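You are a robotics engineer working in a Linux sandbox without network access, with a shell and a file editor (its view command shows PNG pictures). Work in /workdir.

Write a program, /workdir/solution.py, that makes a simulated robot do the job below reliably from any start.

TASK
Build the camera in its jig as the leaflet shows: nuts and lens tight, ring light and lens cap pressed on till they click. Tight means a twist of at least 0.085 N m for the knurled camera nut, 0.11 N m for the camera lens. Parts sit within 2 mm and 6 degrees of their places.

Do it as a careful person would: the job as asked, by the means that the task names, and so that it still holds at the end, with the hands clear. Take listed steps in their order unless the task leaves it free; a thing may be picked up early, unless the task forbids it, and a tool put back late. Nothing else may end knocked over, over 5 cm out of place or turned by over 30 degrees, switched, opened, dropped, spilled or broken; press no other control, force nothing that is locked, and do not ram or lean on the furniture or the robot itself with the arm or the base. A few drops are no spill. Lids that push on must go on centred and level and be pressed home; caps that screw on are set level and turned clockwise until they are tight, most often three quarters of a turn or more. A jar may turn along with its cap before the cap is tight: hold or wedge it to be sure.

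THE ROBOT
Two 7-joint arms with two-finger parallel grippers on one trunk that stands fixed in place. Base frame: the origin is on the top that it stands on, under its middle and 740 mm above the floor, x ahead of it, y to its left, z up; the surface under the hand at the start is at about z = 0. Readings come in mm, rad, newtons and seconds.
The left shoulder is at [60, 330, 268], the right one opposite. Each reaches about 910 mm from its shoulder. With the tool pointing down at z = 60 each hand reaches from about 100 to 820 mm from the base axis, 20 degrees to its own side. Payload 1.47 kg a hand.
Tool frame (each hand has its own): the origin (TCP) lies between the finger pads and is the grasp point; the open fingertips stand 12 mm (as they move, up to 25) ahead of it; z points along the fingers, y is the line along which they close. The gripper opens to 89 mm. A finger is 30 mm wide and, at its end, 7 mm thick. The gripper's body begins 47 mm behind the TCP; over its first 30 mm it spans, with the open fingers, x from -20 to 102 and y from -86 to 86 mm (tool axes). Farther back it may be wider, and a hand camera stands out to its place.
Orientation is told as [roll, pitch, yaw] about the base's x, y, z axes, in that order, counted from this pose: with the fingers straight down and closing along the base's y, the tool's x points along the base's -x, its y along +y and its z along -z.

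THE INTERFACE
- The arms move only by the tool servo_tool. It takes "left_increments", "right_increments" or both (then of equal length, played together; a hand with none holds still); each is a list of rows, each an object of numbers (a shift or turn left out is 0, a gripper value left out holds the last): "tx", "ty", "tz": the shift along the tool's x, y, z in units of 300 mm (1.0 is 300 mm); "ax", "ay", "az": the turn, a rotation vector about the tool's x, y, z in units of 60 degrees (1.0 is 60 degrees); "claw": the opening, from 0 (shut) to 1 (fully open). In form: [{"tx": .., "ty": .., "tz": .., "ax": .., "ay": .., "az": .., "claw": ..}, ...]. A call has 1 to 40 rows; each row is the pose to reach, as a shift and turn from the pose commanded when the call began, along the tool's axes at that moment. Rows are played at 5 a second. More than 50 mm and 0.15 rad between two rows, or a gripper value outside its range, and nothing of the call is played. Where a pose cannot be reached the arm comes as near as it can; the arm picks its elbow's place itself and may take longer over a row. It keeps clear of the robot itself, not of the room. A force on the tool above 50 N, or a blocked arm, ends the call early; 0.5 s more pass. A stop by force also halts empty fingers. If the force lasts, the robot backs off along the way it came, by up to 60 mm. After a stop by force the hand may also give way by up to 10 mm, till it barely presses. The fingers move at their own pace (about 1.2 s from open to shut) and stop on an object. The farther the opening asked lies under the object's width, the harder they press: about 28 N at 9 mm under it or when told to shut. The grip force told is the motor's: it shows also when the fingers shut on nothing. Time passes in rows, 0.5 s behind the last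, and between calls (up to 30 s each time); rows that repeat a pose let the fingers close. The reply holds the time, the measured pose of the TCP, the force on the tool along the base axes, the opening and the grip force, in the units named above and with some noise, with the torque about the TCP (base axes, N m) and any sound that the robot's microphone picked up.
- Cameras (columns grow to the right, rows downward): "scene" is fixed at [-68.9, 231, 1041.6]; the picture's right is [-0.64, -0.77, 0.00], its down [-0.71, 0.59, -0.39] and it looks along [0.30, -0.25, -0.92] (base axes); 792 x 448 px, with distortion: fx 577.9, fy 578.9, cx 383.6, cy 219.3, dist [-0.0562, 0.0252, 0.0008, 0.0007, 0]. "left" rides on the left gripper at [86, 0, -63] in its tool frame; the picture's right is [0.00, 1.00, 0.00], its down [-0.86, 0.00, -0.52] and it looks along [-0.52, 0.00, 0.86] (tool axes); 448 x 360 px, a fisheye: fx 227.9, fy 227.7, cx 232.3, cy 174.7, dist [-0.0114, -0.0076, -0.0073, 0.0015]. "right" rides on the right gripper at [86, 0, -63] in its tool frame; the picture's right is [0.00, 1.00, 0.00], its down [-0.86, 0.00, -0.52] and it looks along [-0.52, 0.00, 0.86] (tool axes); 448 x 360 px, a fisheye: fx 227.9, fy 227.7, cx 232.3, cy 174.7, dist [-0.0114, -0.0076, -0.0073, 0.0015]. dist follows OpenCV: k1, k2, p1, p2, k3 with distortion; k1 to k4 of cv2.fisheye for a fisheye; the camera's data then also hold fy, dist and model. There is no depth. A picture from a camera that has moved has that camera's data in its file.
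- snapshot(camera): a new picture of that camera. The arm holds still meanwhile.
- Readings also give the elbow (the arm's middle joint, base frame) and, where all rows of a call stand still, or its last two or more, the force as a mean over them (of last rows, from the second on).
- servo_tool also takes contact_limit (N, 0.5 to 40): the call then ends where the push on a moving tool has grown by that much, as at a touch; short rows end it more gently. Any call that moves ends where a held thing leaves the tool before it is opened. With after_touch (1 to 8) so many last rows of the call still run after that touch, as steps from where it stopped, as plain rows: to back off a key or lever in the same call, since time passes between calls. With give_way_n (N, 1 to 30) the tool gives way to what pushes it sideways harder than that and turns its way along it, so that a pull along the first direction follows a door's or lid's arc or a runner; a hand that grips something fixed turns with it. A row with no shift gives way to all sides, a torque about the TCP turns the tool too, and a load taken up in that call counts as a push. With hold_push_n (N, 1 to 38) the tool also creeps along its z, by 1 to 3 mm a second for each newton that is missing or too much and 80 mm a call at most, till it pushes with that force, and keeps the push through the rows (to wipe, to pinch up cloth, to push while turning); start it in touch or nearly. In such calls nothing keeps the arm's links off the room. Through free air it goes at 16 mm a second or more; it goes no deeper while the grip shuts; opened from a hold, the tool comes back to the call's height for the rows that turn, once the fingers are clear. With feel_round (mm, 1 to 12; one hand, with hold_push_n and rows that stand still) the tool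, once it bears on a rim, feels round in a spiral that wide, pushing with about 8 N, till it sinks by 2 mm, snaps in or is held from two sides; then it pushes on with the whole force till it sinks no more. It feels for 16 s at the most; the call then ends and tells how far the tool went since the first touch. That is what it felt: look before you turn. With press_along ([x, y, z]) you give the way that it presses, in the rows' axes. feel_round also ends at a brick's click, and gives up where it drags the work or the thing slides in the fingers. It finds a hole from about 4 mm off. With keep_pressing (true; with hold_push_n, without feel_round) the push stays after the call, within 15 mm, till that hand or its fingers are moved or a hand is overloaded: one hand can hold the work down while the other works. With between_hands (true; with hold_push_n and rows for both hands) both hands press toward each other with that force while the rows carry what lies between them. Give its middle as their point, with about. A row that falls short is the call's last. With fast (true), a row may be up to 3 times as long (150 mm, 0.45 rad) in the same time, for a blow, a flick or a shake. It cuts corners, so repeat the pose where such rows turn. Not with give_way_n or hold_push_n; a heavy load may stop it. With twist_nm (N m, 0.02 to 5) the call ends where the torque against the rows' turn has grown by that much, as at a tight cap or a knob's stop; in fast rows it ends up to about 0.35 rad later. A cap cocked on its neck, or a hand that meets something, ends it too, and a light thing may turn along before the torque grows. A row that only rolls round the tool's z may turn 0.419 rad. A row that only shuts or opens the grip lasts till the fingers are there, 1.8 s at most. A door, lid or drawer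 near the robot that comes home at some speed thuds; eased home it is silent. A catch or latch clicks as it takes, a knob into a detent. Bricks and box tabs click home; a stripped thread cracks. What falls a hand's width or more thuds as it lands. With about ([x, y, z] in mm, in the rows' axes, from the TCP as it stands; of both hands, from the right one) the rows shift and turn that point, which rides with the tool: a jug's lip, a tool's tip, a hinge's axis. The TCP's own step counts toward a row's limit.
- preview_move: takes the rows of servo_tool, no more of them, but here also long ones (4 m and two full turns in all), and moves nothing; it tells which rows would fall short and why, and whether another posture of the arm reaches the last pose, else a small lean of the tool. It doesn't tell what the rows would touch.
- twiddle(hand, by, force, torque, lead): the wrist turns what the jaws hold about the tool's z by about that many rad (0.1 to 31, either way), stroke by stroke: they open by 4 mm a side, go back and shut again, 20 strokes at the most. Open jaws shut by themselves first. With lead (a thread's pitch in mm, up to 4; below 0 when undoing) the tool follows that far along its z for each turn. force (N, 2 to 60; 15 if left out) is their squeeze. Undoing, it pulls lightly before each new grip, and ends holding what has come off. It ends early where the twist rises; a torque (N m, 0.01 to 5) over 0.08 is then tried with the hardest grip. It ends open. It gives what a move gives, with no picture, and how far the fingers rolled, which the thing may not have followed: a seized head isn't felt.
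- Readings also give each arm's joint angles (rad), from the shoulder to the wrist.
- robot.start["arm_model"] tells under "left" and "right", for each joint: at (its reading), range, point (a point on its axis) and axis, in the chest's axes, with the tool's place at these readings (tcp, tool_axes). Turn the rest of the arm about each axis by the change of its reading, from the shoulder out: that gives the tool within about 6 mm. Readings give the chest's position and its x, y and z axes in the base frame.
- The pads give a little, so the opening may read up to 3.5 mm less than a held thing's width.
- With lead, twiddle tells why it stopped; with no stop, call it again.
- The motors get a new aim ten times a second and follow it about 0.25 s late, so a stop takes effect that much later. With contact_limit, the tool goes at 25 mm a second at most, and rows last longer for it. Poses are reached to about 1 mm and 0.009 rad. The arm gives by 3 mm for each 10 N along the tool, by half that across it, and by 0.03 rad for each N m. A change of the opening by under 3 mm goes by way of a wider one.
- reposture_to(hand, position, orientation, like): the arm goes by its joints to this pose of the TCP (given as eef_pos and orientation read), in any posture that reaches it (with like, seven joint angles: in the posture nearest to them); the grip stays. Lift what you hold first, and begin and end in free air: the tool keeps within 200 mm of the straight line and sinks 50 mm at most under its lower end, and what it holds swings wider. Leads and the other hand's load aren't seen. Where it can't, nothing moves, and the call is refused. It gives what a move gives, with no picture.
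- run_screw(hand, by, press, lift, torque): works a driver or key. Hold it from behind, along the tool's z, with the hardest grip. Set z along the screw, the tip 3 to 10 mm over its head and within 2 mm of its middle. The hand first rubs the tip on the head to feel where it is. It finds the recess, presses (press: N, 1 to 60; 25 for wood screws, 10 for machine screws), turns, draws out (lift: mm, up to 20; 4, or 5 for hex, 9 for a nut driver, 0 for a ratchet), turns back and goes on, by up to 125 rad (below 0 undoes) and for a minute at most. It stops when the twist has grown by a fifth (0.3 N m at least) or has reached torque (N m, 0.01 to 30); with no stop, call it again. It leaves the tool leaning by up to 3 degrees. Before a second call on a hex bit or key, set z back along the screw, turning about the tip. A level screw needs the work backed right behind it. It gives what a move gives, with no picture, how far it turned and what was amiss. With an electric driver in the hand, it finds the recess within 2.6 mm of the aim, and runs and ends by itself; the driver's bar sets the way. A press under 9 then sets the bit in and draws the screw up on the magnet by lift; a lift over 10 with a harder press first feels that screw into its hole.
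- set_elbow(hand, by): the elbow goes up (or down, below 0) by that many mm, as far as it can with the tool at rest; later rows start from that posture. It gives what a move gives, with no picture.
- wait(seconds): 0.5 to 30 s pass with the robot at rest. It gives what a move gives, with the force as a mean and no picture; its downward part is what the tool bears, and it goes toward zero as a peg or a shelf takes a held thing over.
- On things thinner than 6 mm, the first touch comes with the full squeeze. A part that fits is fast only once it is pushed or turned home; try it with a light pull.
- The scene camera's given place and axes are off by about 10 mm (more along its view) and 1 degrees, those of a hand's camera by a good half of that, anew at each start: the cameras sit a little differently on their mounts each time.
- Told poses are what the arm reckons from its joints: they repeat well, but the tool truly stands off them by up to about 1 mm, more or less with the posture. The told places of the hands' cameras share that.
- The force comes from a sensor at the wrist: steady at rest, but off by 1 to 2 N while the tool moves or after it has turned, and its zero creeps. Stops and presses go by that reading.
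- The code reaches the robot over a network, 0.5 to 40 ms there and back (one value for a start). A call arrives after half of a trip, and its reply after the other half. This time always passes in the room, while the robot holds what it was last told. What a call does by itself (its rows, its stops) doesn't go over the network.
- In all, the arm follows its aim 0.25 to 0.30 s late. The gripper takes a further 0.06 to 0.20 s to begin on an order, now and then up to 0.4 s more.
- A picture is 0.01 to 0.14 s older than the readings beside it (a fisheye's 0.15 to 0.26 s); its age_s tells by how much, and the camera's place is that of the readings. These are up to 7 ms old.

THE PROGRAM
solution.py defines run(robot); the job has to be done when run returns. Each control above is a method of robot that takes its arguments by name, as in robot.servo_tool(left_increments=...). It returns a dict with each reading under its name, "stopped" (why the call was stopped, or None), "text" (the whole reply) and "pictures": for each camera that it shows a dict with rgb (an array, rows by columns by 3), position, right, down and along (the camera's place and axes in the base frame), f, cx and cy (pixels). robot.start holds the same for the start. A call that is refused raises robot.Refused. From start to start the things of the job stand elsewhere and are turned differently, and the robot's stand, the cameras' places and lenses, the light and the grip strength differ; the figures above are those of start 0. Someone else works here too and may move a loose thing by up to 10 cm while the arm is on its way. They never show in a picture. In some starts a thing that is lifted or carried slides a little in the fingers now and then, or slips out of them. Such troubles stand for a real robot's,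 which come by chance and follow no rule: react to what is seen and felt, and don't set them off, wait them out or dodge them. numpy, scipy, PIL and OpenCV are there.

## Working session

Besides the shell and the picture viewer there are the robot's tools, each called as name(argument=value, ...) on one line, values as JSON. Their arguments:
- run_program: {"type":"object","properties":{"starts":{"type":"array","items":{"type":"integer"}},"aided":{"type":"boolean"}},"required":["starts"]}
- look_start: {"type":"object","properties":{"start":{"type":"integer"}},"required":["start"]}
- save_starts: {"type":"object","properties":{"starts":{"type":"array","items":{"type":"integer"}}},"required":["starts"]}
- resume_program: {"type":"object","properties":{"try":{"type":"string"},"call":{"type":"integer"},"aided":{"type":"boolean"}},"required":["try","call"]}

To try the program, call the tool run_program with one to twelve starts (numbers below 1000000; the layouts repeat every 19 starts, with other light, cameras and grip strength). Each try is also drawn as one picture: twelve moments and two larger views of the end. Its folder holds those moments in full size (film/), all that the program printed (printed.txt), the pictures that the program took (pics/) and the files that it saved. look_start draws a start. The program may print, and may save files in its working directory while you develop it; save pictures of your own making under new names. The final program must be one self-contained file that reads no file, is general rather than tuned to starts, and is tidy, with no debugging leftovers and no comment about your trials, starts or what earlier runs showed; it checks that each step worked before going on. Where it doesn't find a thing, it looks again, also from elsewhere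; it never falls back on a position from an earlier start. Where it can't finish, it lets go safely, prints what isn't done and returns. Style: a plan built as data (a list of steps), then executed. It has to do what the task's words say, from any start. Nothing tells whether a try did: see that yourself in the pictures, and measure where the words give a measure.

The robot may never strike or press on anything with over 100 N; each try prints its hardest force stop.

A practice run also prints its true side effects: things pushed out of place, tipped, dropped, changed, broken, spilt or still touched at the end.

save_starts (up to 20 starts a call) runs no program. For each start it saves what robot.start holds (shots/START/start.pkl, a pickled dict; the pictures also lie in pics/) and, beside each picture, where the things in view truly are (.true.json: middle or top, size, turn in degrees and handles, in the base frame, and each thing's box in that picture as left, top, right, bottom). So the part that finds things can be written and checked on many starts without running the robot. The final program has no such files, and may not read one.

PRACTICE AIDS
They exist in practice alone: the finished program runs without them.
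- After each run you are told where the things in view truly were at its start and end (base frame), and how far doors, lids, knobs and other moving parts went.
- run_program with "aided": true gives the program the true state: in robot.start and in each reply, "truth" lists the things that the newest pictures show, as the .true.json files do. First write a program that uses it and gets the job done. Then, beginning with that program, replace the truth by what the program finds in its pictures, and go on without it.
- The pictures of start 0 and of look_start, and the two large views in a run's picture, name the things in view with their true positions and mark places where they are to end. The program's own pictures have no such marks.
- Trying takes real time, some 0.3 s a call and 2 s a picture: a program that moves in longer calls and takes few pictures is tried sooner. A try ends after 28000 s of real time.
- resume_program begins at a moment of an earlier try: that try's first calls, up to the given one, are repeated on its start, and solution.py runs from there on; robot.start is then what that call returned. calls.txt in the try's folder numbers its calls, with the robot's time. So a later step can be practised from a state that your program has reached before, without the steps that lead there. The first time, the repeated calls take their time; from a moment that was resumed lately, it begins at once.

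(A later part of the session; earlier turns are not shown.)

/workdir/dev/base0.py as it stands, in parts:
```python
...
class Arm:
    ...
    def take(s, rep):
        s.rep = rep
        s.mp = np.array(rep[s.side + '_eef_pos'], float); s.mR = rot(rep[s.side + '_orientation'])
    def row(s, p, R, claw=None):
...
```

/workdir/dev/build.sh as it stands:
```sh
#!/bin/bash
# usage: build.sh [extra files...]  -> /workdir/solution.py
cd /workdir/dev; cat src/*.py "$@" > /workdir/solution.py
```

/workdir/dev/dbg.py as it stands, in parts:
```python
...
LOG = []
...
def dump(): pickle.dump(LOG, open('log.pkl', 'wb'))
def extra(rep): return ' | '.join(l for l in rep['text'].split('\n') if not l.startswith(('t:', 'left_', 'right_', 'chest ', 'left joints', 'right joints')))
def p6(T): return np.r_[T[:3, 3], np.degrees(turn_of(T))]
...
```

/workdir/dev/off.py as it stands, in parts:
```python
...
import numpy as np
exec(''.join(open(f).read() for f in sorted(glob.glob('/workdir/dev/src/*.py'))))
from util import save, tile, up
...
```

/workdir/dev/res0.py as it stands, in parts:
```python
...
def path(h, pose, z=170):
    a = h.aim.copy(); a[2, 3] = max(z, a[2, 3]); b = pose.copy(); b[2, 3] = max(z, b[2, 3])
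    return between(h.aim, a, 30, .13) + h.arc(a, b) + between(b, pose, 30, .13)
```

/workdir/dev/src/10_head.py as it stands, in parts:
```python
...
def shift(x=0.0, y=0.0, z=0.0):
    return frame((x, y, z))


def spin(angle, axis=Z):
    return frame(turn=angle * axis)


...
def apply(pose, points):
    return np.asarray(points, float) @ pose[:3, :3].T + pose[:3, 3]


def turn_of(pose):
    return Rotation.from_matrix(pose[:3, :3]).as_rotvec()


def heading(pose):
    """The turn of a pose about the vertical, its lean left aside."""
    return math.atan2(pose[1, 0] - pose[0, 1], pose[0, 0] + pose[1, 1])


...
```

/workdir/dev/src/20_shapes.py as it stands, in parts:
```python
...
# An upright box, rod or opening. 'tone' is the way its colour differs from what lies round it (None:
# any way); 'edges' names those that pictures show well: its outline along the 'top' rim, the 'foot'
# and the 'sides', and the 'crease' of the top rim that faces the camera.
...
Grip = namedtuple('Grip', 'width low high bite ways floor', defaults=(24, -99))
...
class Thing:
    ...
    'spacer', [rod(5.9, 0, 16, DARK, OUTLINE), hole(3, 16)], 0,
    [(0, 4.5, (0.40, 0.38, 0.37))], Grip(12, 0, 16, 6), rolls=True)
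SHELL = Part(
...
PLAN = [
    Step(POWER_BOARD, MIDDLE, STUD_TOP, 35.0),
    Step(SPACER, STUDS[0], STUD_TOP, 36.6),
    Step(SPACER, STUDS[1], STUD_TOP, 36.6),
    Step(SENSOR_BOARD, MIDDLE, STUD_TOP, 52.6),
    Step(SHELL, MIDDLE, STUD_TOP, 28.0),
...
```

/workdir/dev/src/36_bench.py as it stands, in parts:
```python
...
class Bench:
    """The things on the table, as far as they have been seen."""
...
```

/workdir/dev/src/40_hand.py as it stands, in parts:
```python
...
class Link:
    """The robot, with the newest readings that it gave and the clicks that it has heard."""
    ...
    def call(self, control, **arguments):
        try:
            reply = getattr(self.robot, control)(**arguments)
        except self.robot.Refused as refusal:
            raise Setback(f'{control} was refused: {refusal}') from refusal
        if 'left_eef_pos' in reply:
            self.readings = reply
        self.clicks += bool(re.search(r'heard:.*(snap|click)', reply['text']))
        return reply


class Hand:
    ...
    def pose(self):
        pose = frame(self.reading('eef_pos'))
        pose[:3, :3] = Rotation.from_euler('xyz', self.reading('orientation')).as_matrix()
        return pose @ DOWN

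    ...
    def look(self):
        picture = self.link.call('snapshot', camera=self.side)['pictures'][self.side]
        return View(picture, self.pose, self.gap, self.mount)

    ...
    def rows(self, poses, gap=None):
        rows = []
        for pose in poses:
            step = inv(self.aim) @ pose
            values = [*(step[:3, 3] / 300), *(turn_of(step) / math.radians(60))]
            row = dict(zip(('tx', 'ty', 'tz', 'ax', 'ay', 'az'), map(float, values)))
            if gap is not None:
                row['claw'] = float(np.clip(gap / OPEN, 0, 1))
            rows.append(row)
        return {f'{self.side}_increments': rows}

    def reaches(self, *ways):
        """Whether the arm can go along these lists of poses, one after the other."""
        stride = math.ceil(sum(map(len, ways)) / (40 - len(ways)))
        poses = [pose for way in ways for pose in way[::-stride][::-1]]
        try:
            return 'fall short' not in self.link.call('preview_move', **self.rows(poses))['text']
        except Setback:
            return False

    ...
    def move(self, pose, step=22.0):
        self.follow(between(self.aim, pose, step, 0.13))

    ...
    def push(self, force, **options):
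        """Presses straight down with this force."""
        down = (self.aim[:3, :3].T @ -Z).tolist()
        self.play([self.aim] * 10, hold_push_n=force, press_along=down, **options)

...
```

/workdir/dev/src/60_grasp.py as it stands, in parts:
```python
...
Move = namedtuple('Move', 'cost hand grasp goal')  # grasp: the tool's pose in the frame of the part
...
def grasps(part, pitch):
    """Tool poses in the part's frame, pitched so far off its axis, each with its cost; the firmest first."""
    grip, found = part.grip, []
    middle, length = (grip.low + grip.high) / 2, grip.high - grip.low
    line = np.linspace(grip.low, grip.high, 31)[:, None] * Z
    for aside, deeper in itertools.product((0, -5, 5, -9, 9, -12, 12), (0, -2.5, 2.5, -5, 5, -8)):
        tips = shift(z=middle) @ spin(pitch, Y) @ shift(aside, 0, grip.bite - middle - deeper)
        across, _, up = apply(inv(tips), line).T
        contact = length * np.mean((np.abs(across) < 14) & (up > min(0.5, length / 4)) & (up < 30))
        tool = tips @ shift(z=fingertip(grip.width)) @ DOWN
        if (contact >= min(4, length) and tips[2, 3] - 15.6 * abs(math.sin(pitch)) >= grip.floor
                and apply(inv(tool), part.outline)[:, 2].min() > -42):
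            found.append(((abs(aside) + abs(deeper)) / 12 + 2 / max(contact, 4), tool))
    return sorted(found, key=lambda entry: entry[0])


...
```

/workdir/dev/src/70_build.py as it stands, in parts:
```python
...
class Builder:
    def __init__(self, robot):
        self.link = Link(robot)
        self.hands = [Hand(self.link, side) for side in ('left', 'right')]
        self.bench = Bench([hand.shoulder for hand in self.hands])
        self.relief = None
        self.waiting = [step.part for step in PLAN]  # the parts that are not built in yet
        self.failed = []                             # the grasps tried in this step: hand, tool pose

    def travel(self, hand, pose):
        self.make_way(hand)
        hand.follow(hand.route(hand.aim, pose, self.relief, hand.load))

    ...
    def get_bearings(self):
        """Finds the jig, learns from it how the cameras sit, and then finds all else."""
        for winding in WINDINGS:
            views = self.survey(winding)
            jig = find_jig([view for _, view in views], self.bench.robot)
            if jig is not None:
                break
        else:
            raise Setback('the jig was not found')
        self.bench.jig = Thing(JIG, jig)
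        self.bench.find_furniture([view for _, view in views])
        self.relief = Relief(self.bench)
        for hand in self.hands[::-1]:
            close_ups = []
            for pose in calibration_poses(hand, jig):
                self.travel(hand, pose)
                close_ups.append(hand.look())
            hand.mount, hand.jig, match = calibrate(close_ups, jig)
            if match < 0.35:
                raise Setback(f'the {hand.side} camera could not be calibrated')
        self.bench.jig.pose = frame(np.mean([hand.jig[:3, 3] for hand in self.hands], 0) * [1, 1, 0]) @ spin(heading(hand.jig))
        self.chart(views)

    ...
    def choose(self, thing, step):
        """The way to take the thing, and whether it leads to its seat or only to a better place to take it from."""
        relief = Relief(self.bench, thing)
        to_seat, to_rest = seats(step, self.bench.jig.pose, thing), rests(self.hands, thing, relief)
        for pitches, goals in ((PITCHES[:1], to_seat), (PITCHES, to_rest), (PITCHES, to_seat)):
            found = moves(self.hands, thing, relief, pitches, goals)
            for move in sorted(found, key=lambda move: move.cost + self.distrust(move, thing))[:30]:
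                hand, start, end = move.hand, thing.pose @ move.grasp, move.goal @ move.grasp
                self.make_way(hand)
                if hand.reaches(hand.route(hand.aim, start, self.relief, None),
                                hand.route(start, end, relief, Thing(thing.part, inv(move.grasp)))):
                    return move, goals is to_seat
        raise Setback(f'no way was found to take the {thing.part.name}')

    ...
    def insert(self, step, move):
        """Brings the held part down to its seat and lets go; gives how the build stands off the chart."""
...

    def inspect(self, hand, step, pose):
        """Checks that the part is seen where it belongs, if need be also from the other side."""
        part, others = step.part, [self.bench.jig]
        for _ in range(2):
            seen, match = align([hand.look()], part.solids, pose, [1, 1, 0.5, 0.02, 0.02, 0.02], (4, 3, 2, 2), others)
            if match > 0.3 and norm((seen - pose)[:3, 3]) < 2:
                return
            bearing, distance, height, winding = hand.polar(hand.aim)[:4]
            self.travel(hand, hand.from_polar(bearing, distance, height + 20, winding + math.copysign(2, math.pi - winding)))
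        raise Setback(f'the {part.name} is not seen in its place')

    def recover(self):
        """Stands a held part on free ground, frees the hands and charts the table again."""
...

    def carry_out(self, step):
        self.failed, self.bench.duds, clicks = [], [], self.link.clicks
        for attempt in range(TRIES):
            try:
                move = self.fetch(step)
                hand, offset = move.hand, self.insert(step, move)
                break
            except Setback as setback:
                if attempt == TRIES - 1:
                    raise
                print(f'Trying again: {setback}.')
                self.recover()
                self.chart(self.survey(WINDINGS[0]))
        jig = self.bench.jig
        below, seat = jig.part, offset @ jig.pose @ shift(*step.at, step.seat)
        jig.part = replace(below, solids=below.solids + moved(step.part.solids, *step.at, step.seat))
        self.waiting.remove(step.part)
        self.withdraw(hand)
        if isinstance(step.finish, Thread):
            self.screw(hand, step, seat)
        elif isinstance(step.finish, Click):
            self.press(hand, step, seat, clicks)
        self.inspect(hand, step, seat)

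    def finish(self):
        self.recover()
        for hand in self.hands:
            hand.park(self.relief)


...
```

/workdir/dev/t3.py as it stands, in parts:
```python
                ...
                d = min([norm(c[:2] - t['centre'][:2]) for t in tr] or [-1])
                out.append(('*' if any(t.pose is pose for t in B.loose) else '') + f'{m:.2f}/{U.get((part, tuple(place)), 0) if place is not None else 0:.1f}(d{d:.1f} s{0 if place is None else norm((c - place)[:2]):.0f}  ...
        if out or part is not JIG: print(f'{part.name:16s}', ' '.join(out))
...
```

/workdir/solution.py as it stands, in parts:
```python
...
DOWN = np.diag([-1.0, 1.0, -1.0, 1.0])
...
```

```bash
cd /workdir/dev; python3 - <<'EOF'
import re
def sub(f, a, b, n=1):
    p='/workdir/dev/src/'+f; s=open(p).read(); assert s.count(a)>=1, (f,a); s=s.replace(a,b) if n==0 else s.replace(a,b,n); open(p,'w').write(s)
sub('20_shapes.py', "Grip(12, 0, 16, 6), rolls=True)", "Grip(12, 0, 16, 7), rolls=True)")
sub('60_grasp.py', """        tips = shift(z=middle) @ spin(pitch, Y) @ shift(aside, 0, grip.bite - middle - deeper)
""", """        tips = shift(z=middle) @ spin(pitch, Y) @ shift(aside, 0, grip.bite - middle - deeper)
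        tips = shift(z=max(0, grip.floor + 15.6 * abs(math.sin(pitch)) - tips[2, 3])) @ tips
""")
sub('60_grasp.py', """        if (contact >= min(4, length) and tips[2, 3] - 15.6 * abs(math.sin(pitch)) >= grip.floor
                and apply(inv(tool), part.outline)[:, 2].min() > -42):
""", """        if contact >= min(3.5, length) and apply(inv(tool), part.outline)[:, 2].min() > -42:
""")
sub('70_build.py', """    def inspect(self, hand, step, pose):
        \"\"\"Checks that the part is seen where it belongs, if need be also from the other side.\"\"\"
        part, others = step.part, [self.bench.jig]
""", """    def inspect(self, hand, part, pose, others):
        \"\"\"Checks that the part is seen where it belongs, if need be also from the other side.\"\"\"
""")
sub('70_build.py', "        self.inspect(hand, step, seat)\n", "        facing = spin(heading(inv(jig.pose) @ move.goal))\n        self.inspect(hand, step.part, seat @ facing, [Thing(below, offset @ jig.pose)])\n")
sub('70_build.py', """    def finish(self):
        self.recover()
""", """    def finish(self):
        if self.relief:
            self.recover()
""")
EOF
cat > trace.py <<'EOF'


# ---- dev tracing (never part of the final program)
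import pickle, time, functools, traceback, sys, io
np.set_printoptions(precision=2, suppress=True, linewidth=220)
_T = open('trace.txt', 'w'); _S = dict(n=0, link=None, depth=0); LOG = []; STATES = {}
def p6(T): return np.r_[T[:3, 3], np.degrees(turn_of(T))]
def tr(*a):
    t = _S['link'].readings['t'] if _S['link'] else 0
    print(f'[{_S["n"]} {t:.0f}s]' + ' ' * _S['depth'], *a, file=_T, flush=True)
def extra(rep): return ' | '.join(l for l in rep['text'].split('\n') if l and not l.startswith(('t:', 'left_', 'right_', 'chest ', 'left joints', 'right joints')))[:400]
TRUTH = {}
_call = Link.call
def call(self, control, **a):
    _S['link'] = self
    try:
        rep = _call(self, control, **a)
    except Setback as e:
        tr('REFUSED', control, str(e)[:300]); raise
    _S['n'] += control != 'preview_move' or PREVIEW_COUNTS
    side = a.get('hand') or a.get('camera') or ('left' if 'left_increments' in a else 'right')
    if rep.get('truth'):
        things = rep['truth']['things'] if isinstance(rep['truth'], dict) else rep['truth']
        TRUTH['last'] = things
    if control == 'snapshot': return rep
    opts = {k: v for k, v in a.items() if not k.endswith('increments') and k not in ('hand', 'press_along', 'like')}
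    n = len(a.get(side + '_increments', []))
    if control == 'preview_move':
        tr('.preview', side[0], n, rep['text'][:260].replace('\n', ' | ')); return rep
    r = self.readings
    tr('.' + control[:5], side[0], n, opts or '', np.array(r[side + '_eef_pos']), np.array(r[side + '_orientation']), 'F', np.array(r[side + '_force']), 'gap', r[side + '_finger_gap'], r[side + '_grasp_force'], extra(rep))
    return rep
PREVIEW_COUNTS = True
Link.call = call
_look = Hand.look
def look(self):
    v = _look(self); v.n = _S['n']
    LOG.append(dict(n=v.n, side=self.side, centre=v.centre, focal=v.focal, warp=v.warp, tool=v.tool, gap=v.gap, mount=v.mount, truth=TRUTH.get('last'),
                    load=self.load and (self.load.part.name, self.load.pose)))
    return v
Hand.look = look
def show(x):
    if isinstance(x, np.ndarray): return str(p6(x)) if x.shape == (4, 4) else str(x) if x.size < 10 else f'arr{x.shape}'
    if isinstance(x, Thing): return f'{x.part.name}@{p6(x.pose)}'
    if isinstance(x, Part): return x.name
    if isinstance(x, Hand): return x.side
    if isinstance(x, View): return f'v{getattr(x, "n", "?")}'
    if isinstance(x, Step): return f'<{x.part.name}{x.at}>'
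    if isinstance(x, Solid): return 's'
    if isinstance(x, Move): return f'Move({x.cost:.1f} {x.hand.side} grasp{p6(x.grasp @ DOWN)} goal{p6(x.goal)})'
    if isinstance(x, (list, tuple)): return '(' + ' '.join(show(e) for e in x) + ')' if len(x) < 6 else f'#{len(x)}'
    if isinstance(x, float): return f'{x:.2f}'
    return '' if isinstance(x, (Builder, Bench, Relief)) else str(x)
def traced(f, name, enter=True):
    @functools.wraps(f)
    def g(*a, **k):
        if enter: tr('>' + name, *[show(x) for x in a])
        _S['depth'] += 1; t0 = time.process_time()
        try: r = f(*a, **k)
        except Setback as e:
            _S['depth'] -= 1; tr('!' + name, e); raise
        _S['depth'] -= 1; dt = time.process_time() - t0
        if r is not None or not enter: tr('<' + name, show(r), f'{dt:.0f}s' if dt > 1 else '')
        return r
    return g
for _n in [n for n, f in vars(Builder).items() if callable(f) and n not in ('__init__', 'travel', 'make_way', 'distrust', 'carry_out')]:
    setattr(Builder, _n, traced(getattr(Builder, _n), _n))
for _n in ('find_jig', 'calibrate', 'locate'): globals()[_n] = traced(globals()[_n], _n, False)
_align = align
def align(views, solids, pose, doubt, *a, **k):
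    r = _align(views, solids, pose, doubt, *a, **k)
    if sys._getframe(1).f_code.co_name not in ('fit', 'sweep'):
        tr('align', show(views), 'from', p6(pose), 'to', p6(r[0]), 'd', (r[0] - pose)[:3, 3], 'match %.2f' % r[1])
    return r
_refine = refine
def refine(views, part, pose, *a, **k):
    r = _refine(views, part, pose, *a, **k)
    if sys._getframe(1).f_code.co_name != 'fit': tr('refine', show(views), part.name, 'from', p6(pose), 'to', p6(r[0]), 'match %.2f' % r[1])
    return r
_chart = Bench.chart
def chart(self, views, parts):
    _chart(self, views, parts)
    tr('chart', [getattr(v, 'n', 0) for v in views], 'clutter', len(self.clutter))
    for t in self.loose: tr('   ', show(t), 'mid', t.middle)
Bench.chart = chart
PARTS = {p.name: p for p in globals().values() if isinstance(p, Part)}
def state_of(b):
    return dict(n=_S['n'], hands=[dict(aim=h.aim, mount=h.mount, jig=h.jig, shoulder=h.shoulder, load=h.load and (h.load.part.name, h.load.pose)) for h in b.hands], jig=b.bench.jig.pose,
                solids=[tuple(s) for s in b.bench.jig.part.solids], loose=[(t.part.name, t.pose.copy()) for t in b.bench.loose], clutter=b.bench.clutter, waiting=[p.name for p in b.waiting], readings={k: v for k, v in b.link.readings.items() if k not in ('pictures', 'truth')})
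def dump(): pickle.dump(dict(views=LOG, states=STATES), open('log.pkl', 'wb'))
_carry = Builder.carry_out
def carry_out(self, step):
    k = next(i for i, s in enumerate(PLAN) if s is step)
    STATES[k] = state_of(self); dump(); tr('=' * 20, 'STEP', k, show(step))
    return _carry(self, step)
Builder.carry_out = carry_out
_run = run
def run(robot):
    try: _run(robot)
    except Exception: print(traceback.format_exc()[-900:]); tr(traceback.format_exc())
    finally: dump()
EOF
./build.sh trace.py; python3 -c "
import sys; sys.path.insert(0,'/workdir'); import os; os.chdir('/tmp'); import solution"; python3 t10.py 022_start3 022_start13 2>&1 | cut -c1-200
```

```text
== 3 jig [251.39 -18.96  -0.     0.     0.     0.08] [255.0, -20.0, 47.0] 5.2
power board      [317. 228.  20.] phase 0 n 5 cost 1.0 left wind 3.5>4.2 tilt 0.00>0.00 crowd 0.0 0.4 tip [ 0.   0.  -2.2] [255. -20.  35.] 0.3+0.4s
spacer           [380. -46.   8.] phase 0 n 30 cost 0.7 right wind 3.5>3.8 tilt 0.00>0.00 crowd 0.0 0.4 tip [0. 0. 7.] [274. -39.  37.] 0.2+1.2s
spacer           [369. 318.   9.] phase 0 n 20 cost 0.6 left wind 3.2>2.9 tilt 0.00>0.00 crowd 0.0 0.4 tip [0. 0. 7.] [236.  -1.  37.] 0.3+0.7s
sensor board     [317. 141.  16.] phase 0 n 6 cost 1.0 left wind 2.2>2.6 tilt 0.00>0.00 crowd 0.0 0.4 tip [ 0.   0.  -2.5] [255. -20.  53.] 0.2+0.4s
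shell            [242. 186.  19.] phase 0 n 6 cost 0.6 left wind 2.2>2.6 tilt 0.00>0.00 crowd 0.0 0.0 tip [ 0.  0. 15.] [255. -20.  28.] 0.2+0.4s
front plate      [ 169. -317.    9.] phase 1 n 56 cost 3.2 right wind 3.5>2.9 tilt 0.63>0.65 crowd 0.0 0.0 tip [-2.6  9.7 16.4] [ 305. -485.    0.] 0.2+1.3s
nut              [ 74. -32.   2.] phase 1 n 56 cost 2.2 left wind 4.1>3.9 tilt 0.35>0.35 crowd 0.4 0.0 tip [ 0.1 -0.1  8. ] [155. -85.   0.] 0.2+4.0s
nut              [  42. -252.    6.] phase 1 n 28 cost 4.0 right wind 3.4>3.4 tilt 0.50>0.50 crowd 0.0 0.0 tip [-0.7  1.2 10.1] [ 305. -260.    5.] 0.2+2.0s
infrared filter  [ 218. -195.   10.] phase 0 n 40 cost 1.4 right wind 3.2>4.5 tilt 0.00>0.00 crowd 0.0 0.0 tip [0. 0. 6.] [255. -20.  71.] 0.3+0.7s
lens             [ 122. -182.   23.] phase 1 n 60 cost 1.5 right wind 3.0>3.4 tilt 0.35>0.35 crowd 0.0 0.0 tip [ 0.6  1.  15.8] [ 305. -260.    5.] 0.2+1.2s
ring light       [ 361. -398.    5.] phase 0 n 20 cost 0.2 right wind 3.1>3.2 tilt 0.00>0.00 crowd 0.0 0.0 tip [0. 0. 3.] [255. -20.  94.] 0.2+0.5s
lens cap         [ 233. -394.    1.] phase 1 n 60 cost 1.5 right wind 3.2>3.3 tilt 0.20>0.20 crowd 0.0 0.0 tip [-0.1  0.   5.5] [ 305. -435.    0.] 0.2+1.5s
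== 13 jig [358.89 -23.23  -0.     0.     0.    -0.58] [355.0, -20.0, 47.0] 4.2
power board      [402. 224.  20.] phase 0 n 7 cost 1.0 left wind 3.5>4.0 tilt 0.00>0.00 crowd 0.0 0.4 tip [ 0.   0.  -2.2] [355. -20.  35.] 0.2+0.5s
spacer           [438.   1.  10.] phase 0 n 40 cost 0.8 right wind 2.9>4.0 tilt 0.00>0.00 crowd 0.0 0.4 tip [0. 0. 7.] [374. -39.  37.] 0.2+0.9s
spacer           [395.  70.   6.] phase 2 n 0 0.2+1.5s
sensor board     [406. 136.  19.] phase 0 n 8 cost 1.0 left wind 2.1>2.4 tilt 0.00>0.00 crowd 0.0 0.4 tip [ 0.   0.  -2.5] [355. -20.  53.] 0.2+0.4s
shell            [275. 319.  18.] phase 0 n 6 cost 0.9 left wind 2.7>4.0 tilt 0.00>0.00 crowd 0.0 0.0 tip [ 0.  0. 15.] [355. -20.  28.] 0.3+0.4s
front plate      [ 363. -345.    5.] phase 0 n 9 cost 1.3 right wind 3.5>4.2 tilt 0.00>0.00 crowd 0.4 0.4 tip [0.  0.  7.2] [355. -20.  62.] 0.2+0.6s
nut              [ 448. -267.   10.] phase 0 n 20 cost 0.2 right wind 3.2>3.2 tilt 0.00>0.00 crowd 0.0 0.0 tip [0.  0.  5.5] [374. -39.  72.] 0.2+0.6s
nut              [ 497. -292.    6.] phase 0 n 8 cost 1.5 right wind 2.3>3.1 tilt 0.00>0.00 crowd 1.2 0.0 tip [0.  0.  5.5] [336.  -1.  72.] 0.2+0.8s
infrared filter  [ 311. -243.    8.] phase 0 n 32 cost 0.7 right wind 2.5>4.7 tilt 0.00>0.00 crowd 0.0 0.0 tip [0. 0. 6.] [355. -20.  71.] 0.3+0.8s
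lens             [ 166. -207.   23.] phase 1 n 60 cost 1.3 right wind 3.1>2.7 tilt 0.35>0.35 crowd 0.0 0.0 tip [ 0.8  0.8 15.8] [155. -85.   0.] 0.2+1.2s
ring light       [242. -60.   5.] phase 0 n 37 cost 0.2 right wind 3.2>3.1 tilt 0.00>0.00 crowd 0.0 0.0 tip [0. 0. 3.] [355. -20.  94.] 0.2+0.7s
lens cap         [ 243. -365.    3.] phase 0 n 20 cost 1.5 right wind 3.1>3.1 tilt 0.00>0.00 crowd 0.0 0.0 tip [0. 0. 3.] [355. -20. 110.] 0.2+0.6s
```

run_program(starts=[4,7,9], aided=true)

```text
start 4: the program ran to its end; ended at 1526 s after 768 calls; force stops 0; side effects: none; picture: runs/023_start4/film.png
truly, at the start (base frame, mm): power board middle [428.0, 241.0, 21.0], turned -91.0 degrees; board spacer middle [256.0, 79.0, 8.0], turned -32.0 degrees; board spacer middle [274.0, -83.0, 8.0], turned 115.0 degrees; sensor board middle [425.0, 153.0, 18.0], turned -91.0 degrees; camera shell middle [193.0, 213.0, 17.0], turned -167.0 degrees; front plate middle [460.0, -303.0, 16.0], turned -23.0 degrees; infrared filter middle [204.0, 31.0, 6.0], turned -154.0 degrees; knurled camera nut middle [169.0, -48.0, 8.0], turned 105.0 degrees; knurled camera nut middle [268.0, -358.0, 8.0], turned -149.0 degrees; camera lens middle [343.0, -357.0, 25.0], turned -44.0 degrees; ring light middle [139.0, -216.0, 6.0], turned 107.0 degrees; lens cap middle [449.0, -93.0, 6.0], turned -129.0 degrees; camera optics tray middle [355.0, -225.0, 8.0], turned -90.0 degrees; camera board tray middle [365.0, 199.0, 8.0], turned -91.0 degrees; camera back middle [355.0, -20.0, 47.0], turned -90.0 degrees; camera jig middle [355.0, -20.0, 11.0], turned -90.0 degrees
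truly, at the end (base frame, mm): camera shell middle [356.0, -20.0, 45.0], turned 180.0 degrees; front plate middle [356.0, -20.0, 68.0], turned -90.0 degrees; infrared filter middle [355.0, -19.0, 77.0], turned -179.0 degrees; knurled camera nut middle [374.0, -38.0, 75.0], turned 54.0 degrees; knurled camera nut middle [336.0, 0.0, 75.0], turned -114.0 degrees; ring light middle [356.0, -20.0, 100.0], turned 62.0 degrees; lens cap middle [356.0, -19.0, 117.0], turned -115.0 degrees; yellow lead middle [295.0, -607.0, 2.0]; blue lead middle [220.0, -607.0, 2.0]; white lead middle [295.0, 537.0, 2.0]; red lead middle [370.0, 537.0, 2.0]; green lead middle [220.0, 537.0, 2.0]; yellow plug middle [315.0, -489.0, 7.0], turned 0.0 degrees; yellow plug middle [275.0, -489.0, 7.0], turned 0.0 degrees; blue plug middle [240.0, -489.0, 7.0], turned 0.0 degrees; blue plug middle [200.0, -489.0, 7.0], turned 0.0 degrees
Trying again: the infrared filter is not where it was seen.
Trying again: the infrared filter slid in the fingers.
The camera is built.

start 7: the program ran to its end; ended at 1740 s after 894 calls; force stops 0; side effects: none; picture: runs/023_start7/film.png
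truly, at the start (base frame, mm): power board middle [374.0, 222.0, 21.0], turned -90.0 degrees; board spacer middle [288.0, 290.0, 8.0], turned -146.0 degrees; board spacer middle [231.0, 259.0, 13.0], turned -17.0 degrees; sensor board middle [374.0, 134.0, 18.0], turned -90.0 degrees; camera shell middle [370.0, 322.0, 17.0], turned 11.0 degrees; front plate middle [337.0, -244.0, 12.0], turned 90.0 degrees; infrared filter middle [201.0, -365.0, 6.0], turned 177.0 degrees; knurled camera nut middle [311.0, -328.0, 8.0], turned 18.0 degrees; knurled camera nut middle [339.0, -120.0, 8.0], turned -113.0 degrees; camera lens middle [122.0, -206.0, 25.0], turned -138.0 degrees; ring light middle [159.0, -66.0, 6.0], turned -163.0 degrees; lens cap middle [400.0, -376.0, 6.0], turned 136.0 degrees; camera leaflet middle [546.0, 103.0, 133.0], turned -90.0 degrees; camera optics tray middle [305.0, -225.0, 8.0], turned -90.0 degrees; camera board tray middle [312.0, 178.0, 8.0], turned -90.0 degrees; camera back middle [305.0, -20.0, 47.0], turned -90.0 degrees
truly, at the end (base frame, mm): camera shell middle [306.0, -20.0, 45.0], turned 0.0 degrees; front plate middle [306.0, -20.0, 68.0], turned 90.0 degrees; knurled camera nut middle [287.0, 0.0, 75.0], turned 52.0 degrees; knurled camera nut middle [324.0, -39.0, 75.0], turned -124.0 degrees; camera lens middle [306.0, -20.0, 93.0], turned -159.0 degrees; ring light middle [306.0, -20.0, 100.0], turned -147.0 degrees; lens cap middle [306.0, -20.0, 117.0], turned -163.0 degrees; yellow lead middle [245.0, -607.0, 2.0]; red lead middle [320.0, 537.0, 2.0]; blue lead middle [170.0, -607.0, 2.0]; yellow plug middle [265.0, -489.0, 7.0], turned 0.0 degrees; yellow plug middle [225.0, -489.0, 7.0], turned 0.0 degrees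; green lead middle [170.0, 537.0, 2.0]; blue plug middle [190.0, -489.0, 7.0], turned 0.0 degrees; blue plug middle [150.0, -489.0, 7.0], turned 0.0 degrees; red plug middle [340.0, 419.0, 7.0], turned -180.0 degrees
Trying again: the spacer is not where it was seen.
Trying again: the left arm was stopped: stopped in row 5 (left hand): the held thing left the tool; the commanded pose is now the measured one.
Trying again: the left arm was stopped: stopped in row 7 (left hand): the held thing left the tool; the commanded pose is now the measured one.
Trying again: the infrared filter slid in the fingers.
The camera is built.

start 9: the program ran to its end; ended at 1279 s after 629 calls; force stops 0; side effects: none; picture: runs/023_start9/film.png
truly, at the start (base frame, mm): power board middle [415.0, 239.0, 21.0], turned -89.0 degrees; board spacer middle [370.0, 358.0, 8.0], turned 41.0 degrees; board spacer middle [402.0, 77.0, 8.0], turned -160.0 degrees; sensor board middle [418.0, 151.0, 18.0], turned -89.0 degrees; camera shell middle [242.0, -17.0, 17.0], turned 130.0 degrees; front plate middle [309.0, -346.0, 12.0], turned 38.0 degrees; infrared filter middle [327.0, -184.0, 11.0], turned -93.0 degrees; knurled camera nut middle [411.0, -397.0, 8.0], turned -159.0 degrees; knurled camera nut middle [170.0, 17.0, 8.0], turned 74.0 degrees; camera lens middle [222.0, -268.0, 25.0], turned -129.0 degrees; ring light middle [428.0, -249.0, 11.0], turned -85.0 degrees; lens cap middle [182.0, -210.0, 6.0], turned 88.0 degrees; camera optics tray middle [355.0, -225.0, 8.0], turned -90.0 degrees; camera board tray middle [354.0, 193.0, 8.0], turned -89.0 degrees; camera back middle [355.0, -20.0, 47.0], turned -90.0 degrees; camera leaflet middle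 [620.0, -30.0, 133.0], turned -93.0 degrees
truly, at the end (base frame, mm): power board middle [355.0, -19.0, 41.0], turned -89.0 degrees; sensor board middle [355.0, -19.0, 56.0], turned -89.0 degrees; camera shell middle [356.0, -20.0, 45.0], turned 90.0 degrees; front plate middle [356.0, -19.0, 68.0], turned 91.0 degrees; infrared filter middle [355.0, -19.0, 77.0], turned 11.0 degrees; knurled camera nut middle [336.0, -1.0, 75.0], turned -123.0 degrees; knurled camera nut middle [374.0, -39.0, 75.0], turned 4.0 degrees; camera lens middle [356.0, -19.0, 93.0], turned -96.0 degrees; ring light middle [356.0, -19.0, 100.0], turned -39.0 degrees; lens cap middle [182.0, -210.0, 6.0], turned 88.0 degrees; yellow lead middle [295.0, -607.0, 2.0]; blue lead middle [220.0, -607.0, 2.0]; white lead middle [295.0, 537.0, 2.0]; red lead middle [370.0, 537.0, 2.0]; green lead middle [220.0, 537.0, 2.0]; yellow plug middle [315.0, -489.0, 7.0], turned 0.0 degrees
Trying again: the shell is not where it was seen.
Stopped: the right arm was stopped: stopped in row 3 (right hand): the held thing left the tool; the commanded pose is now the measured one. Not done: ring light, lens cap.
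```

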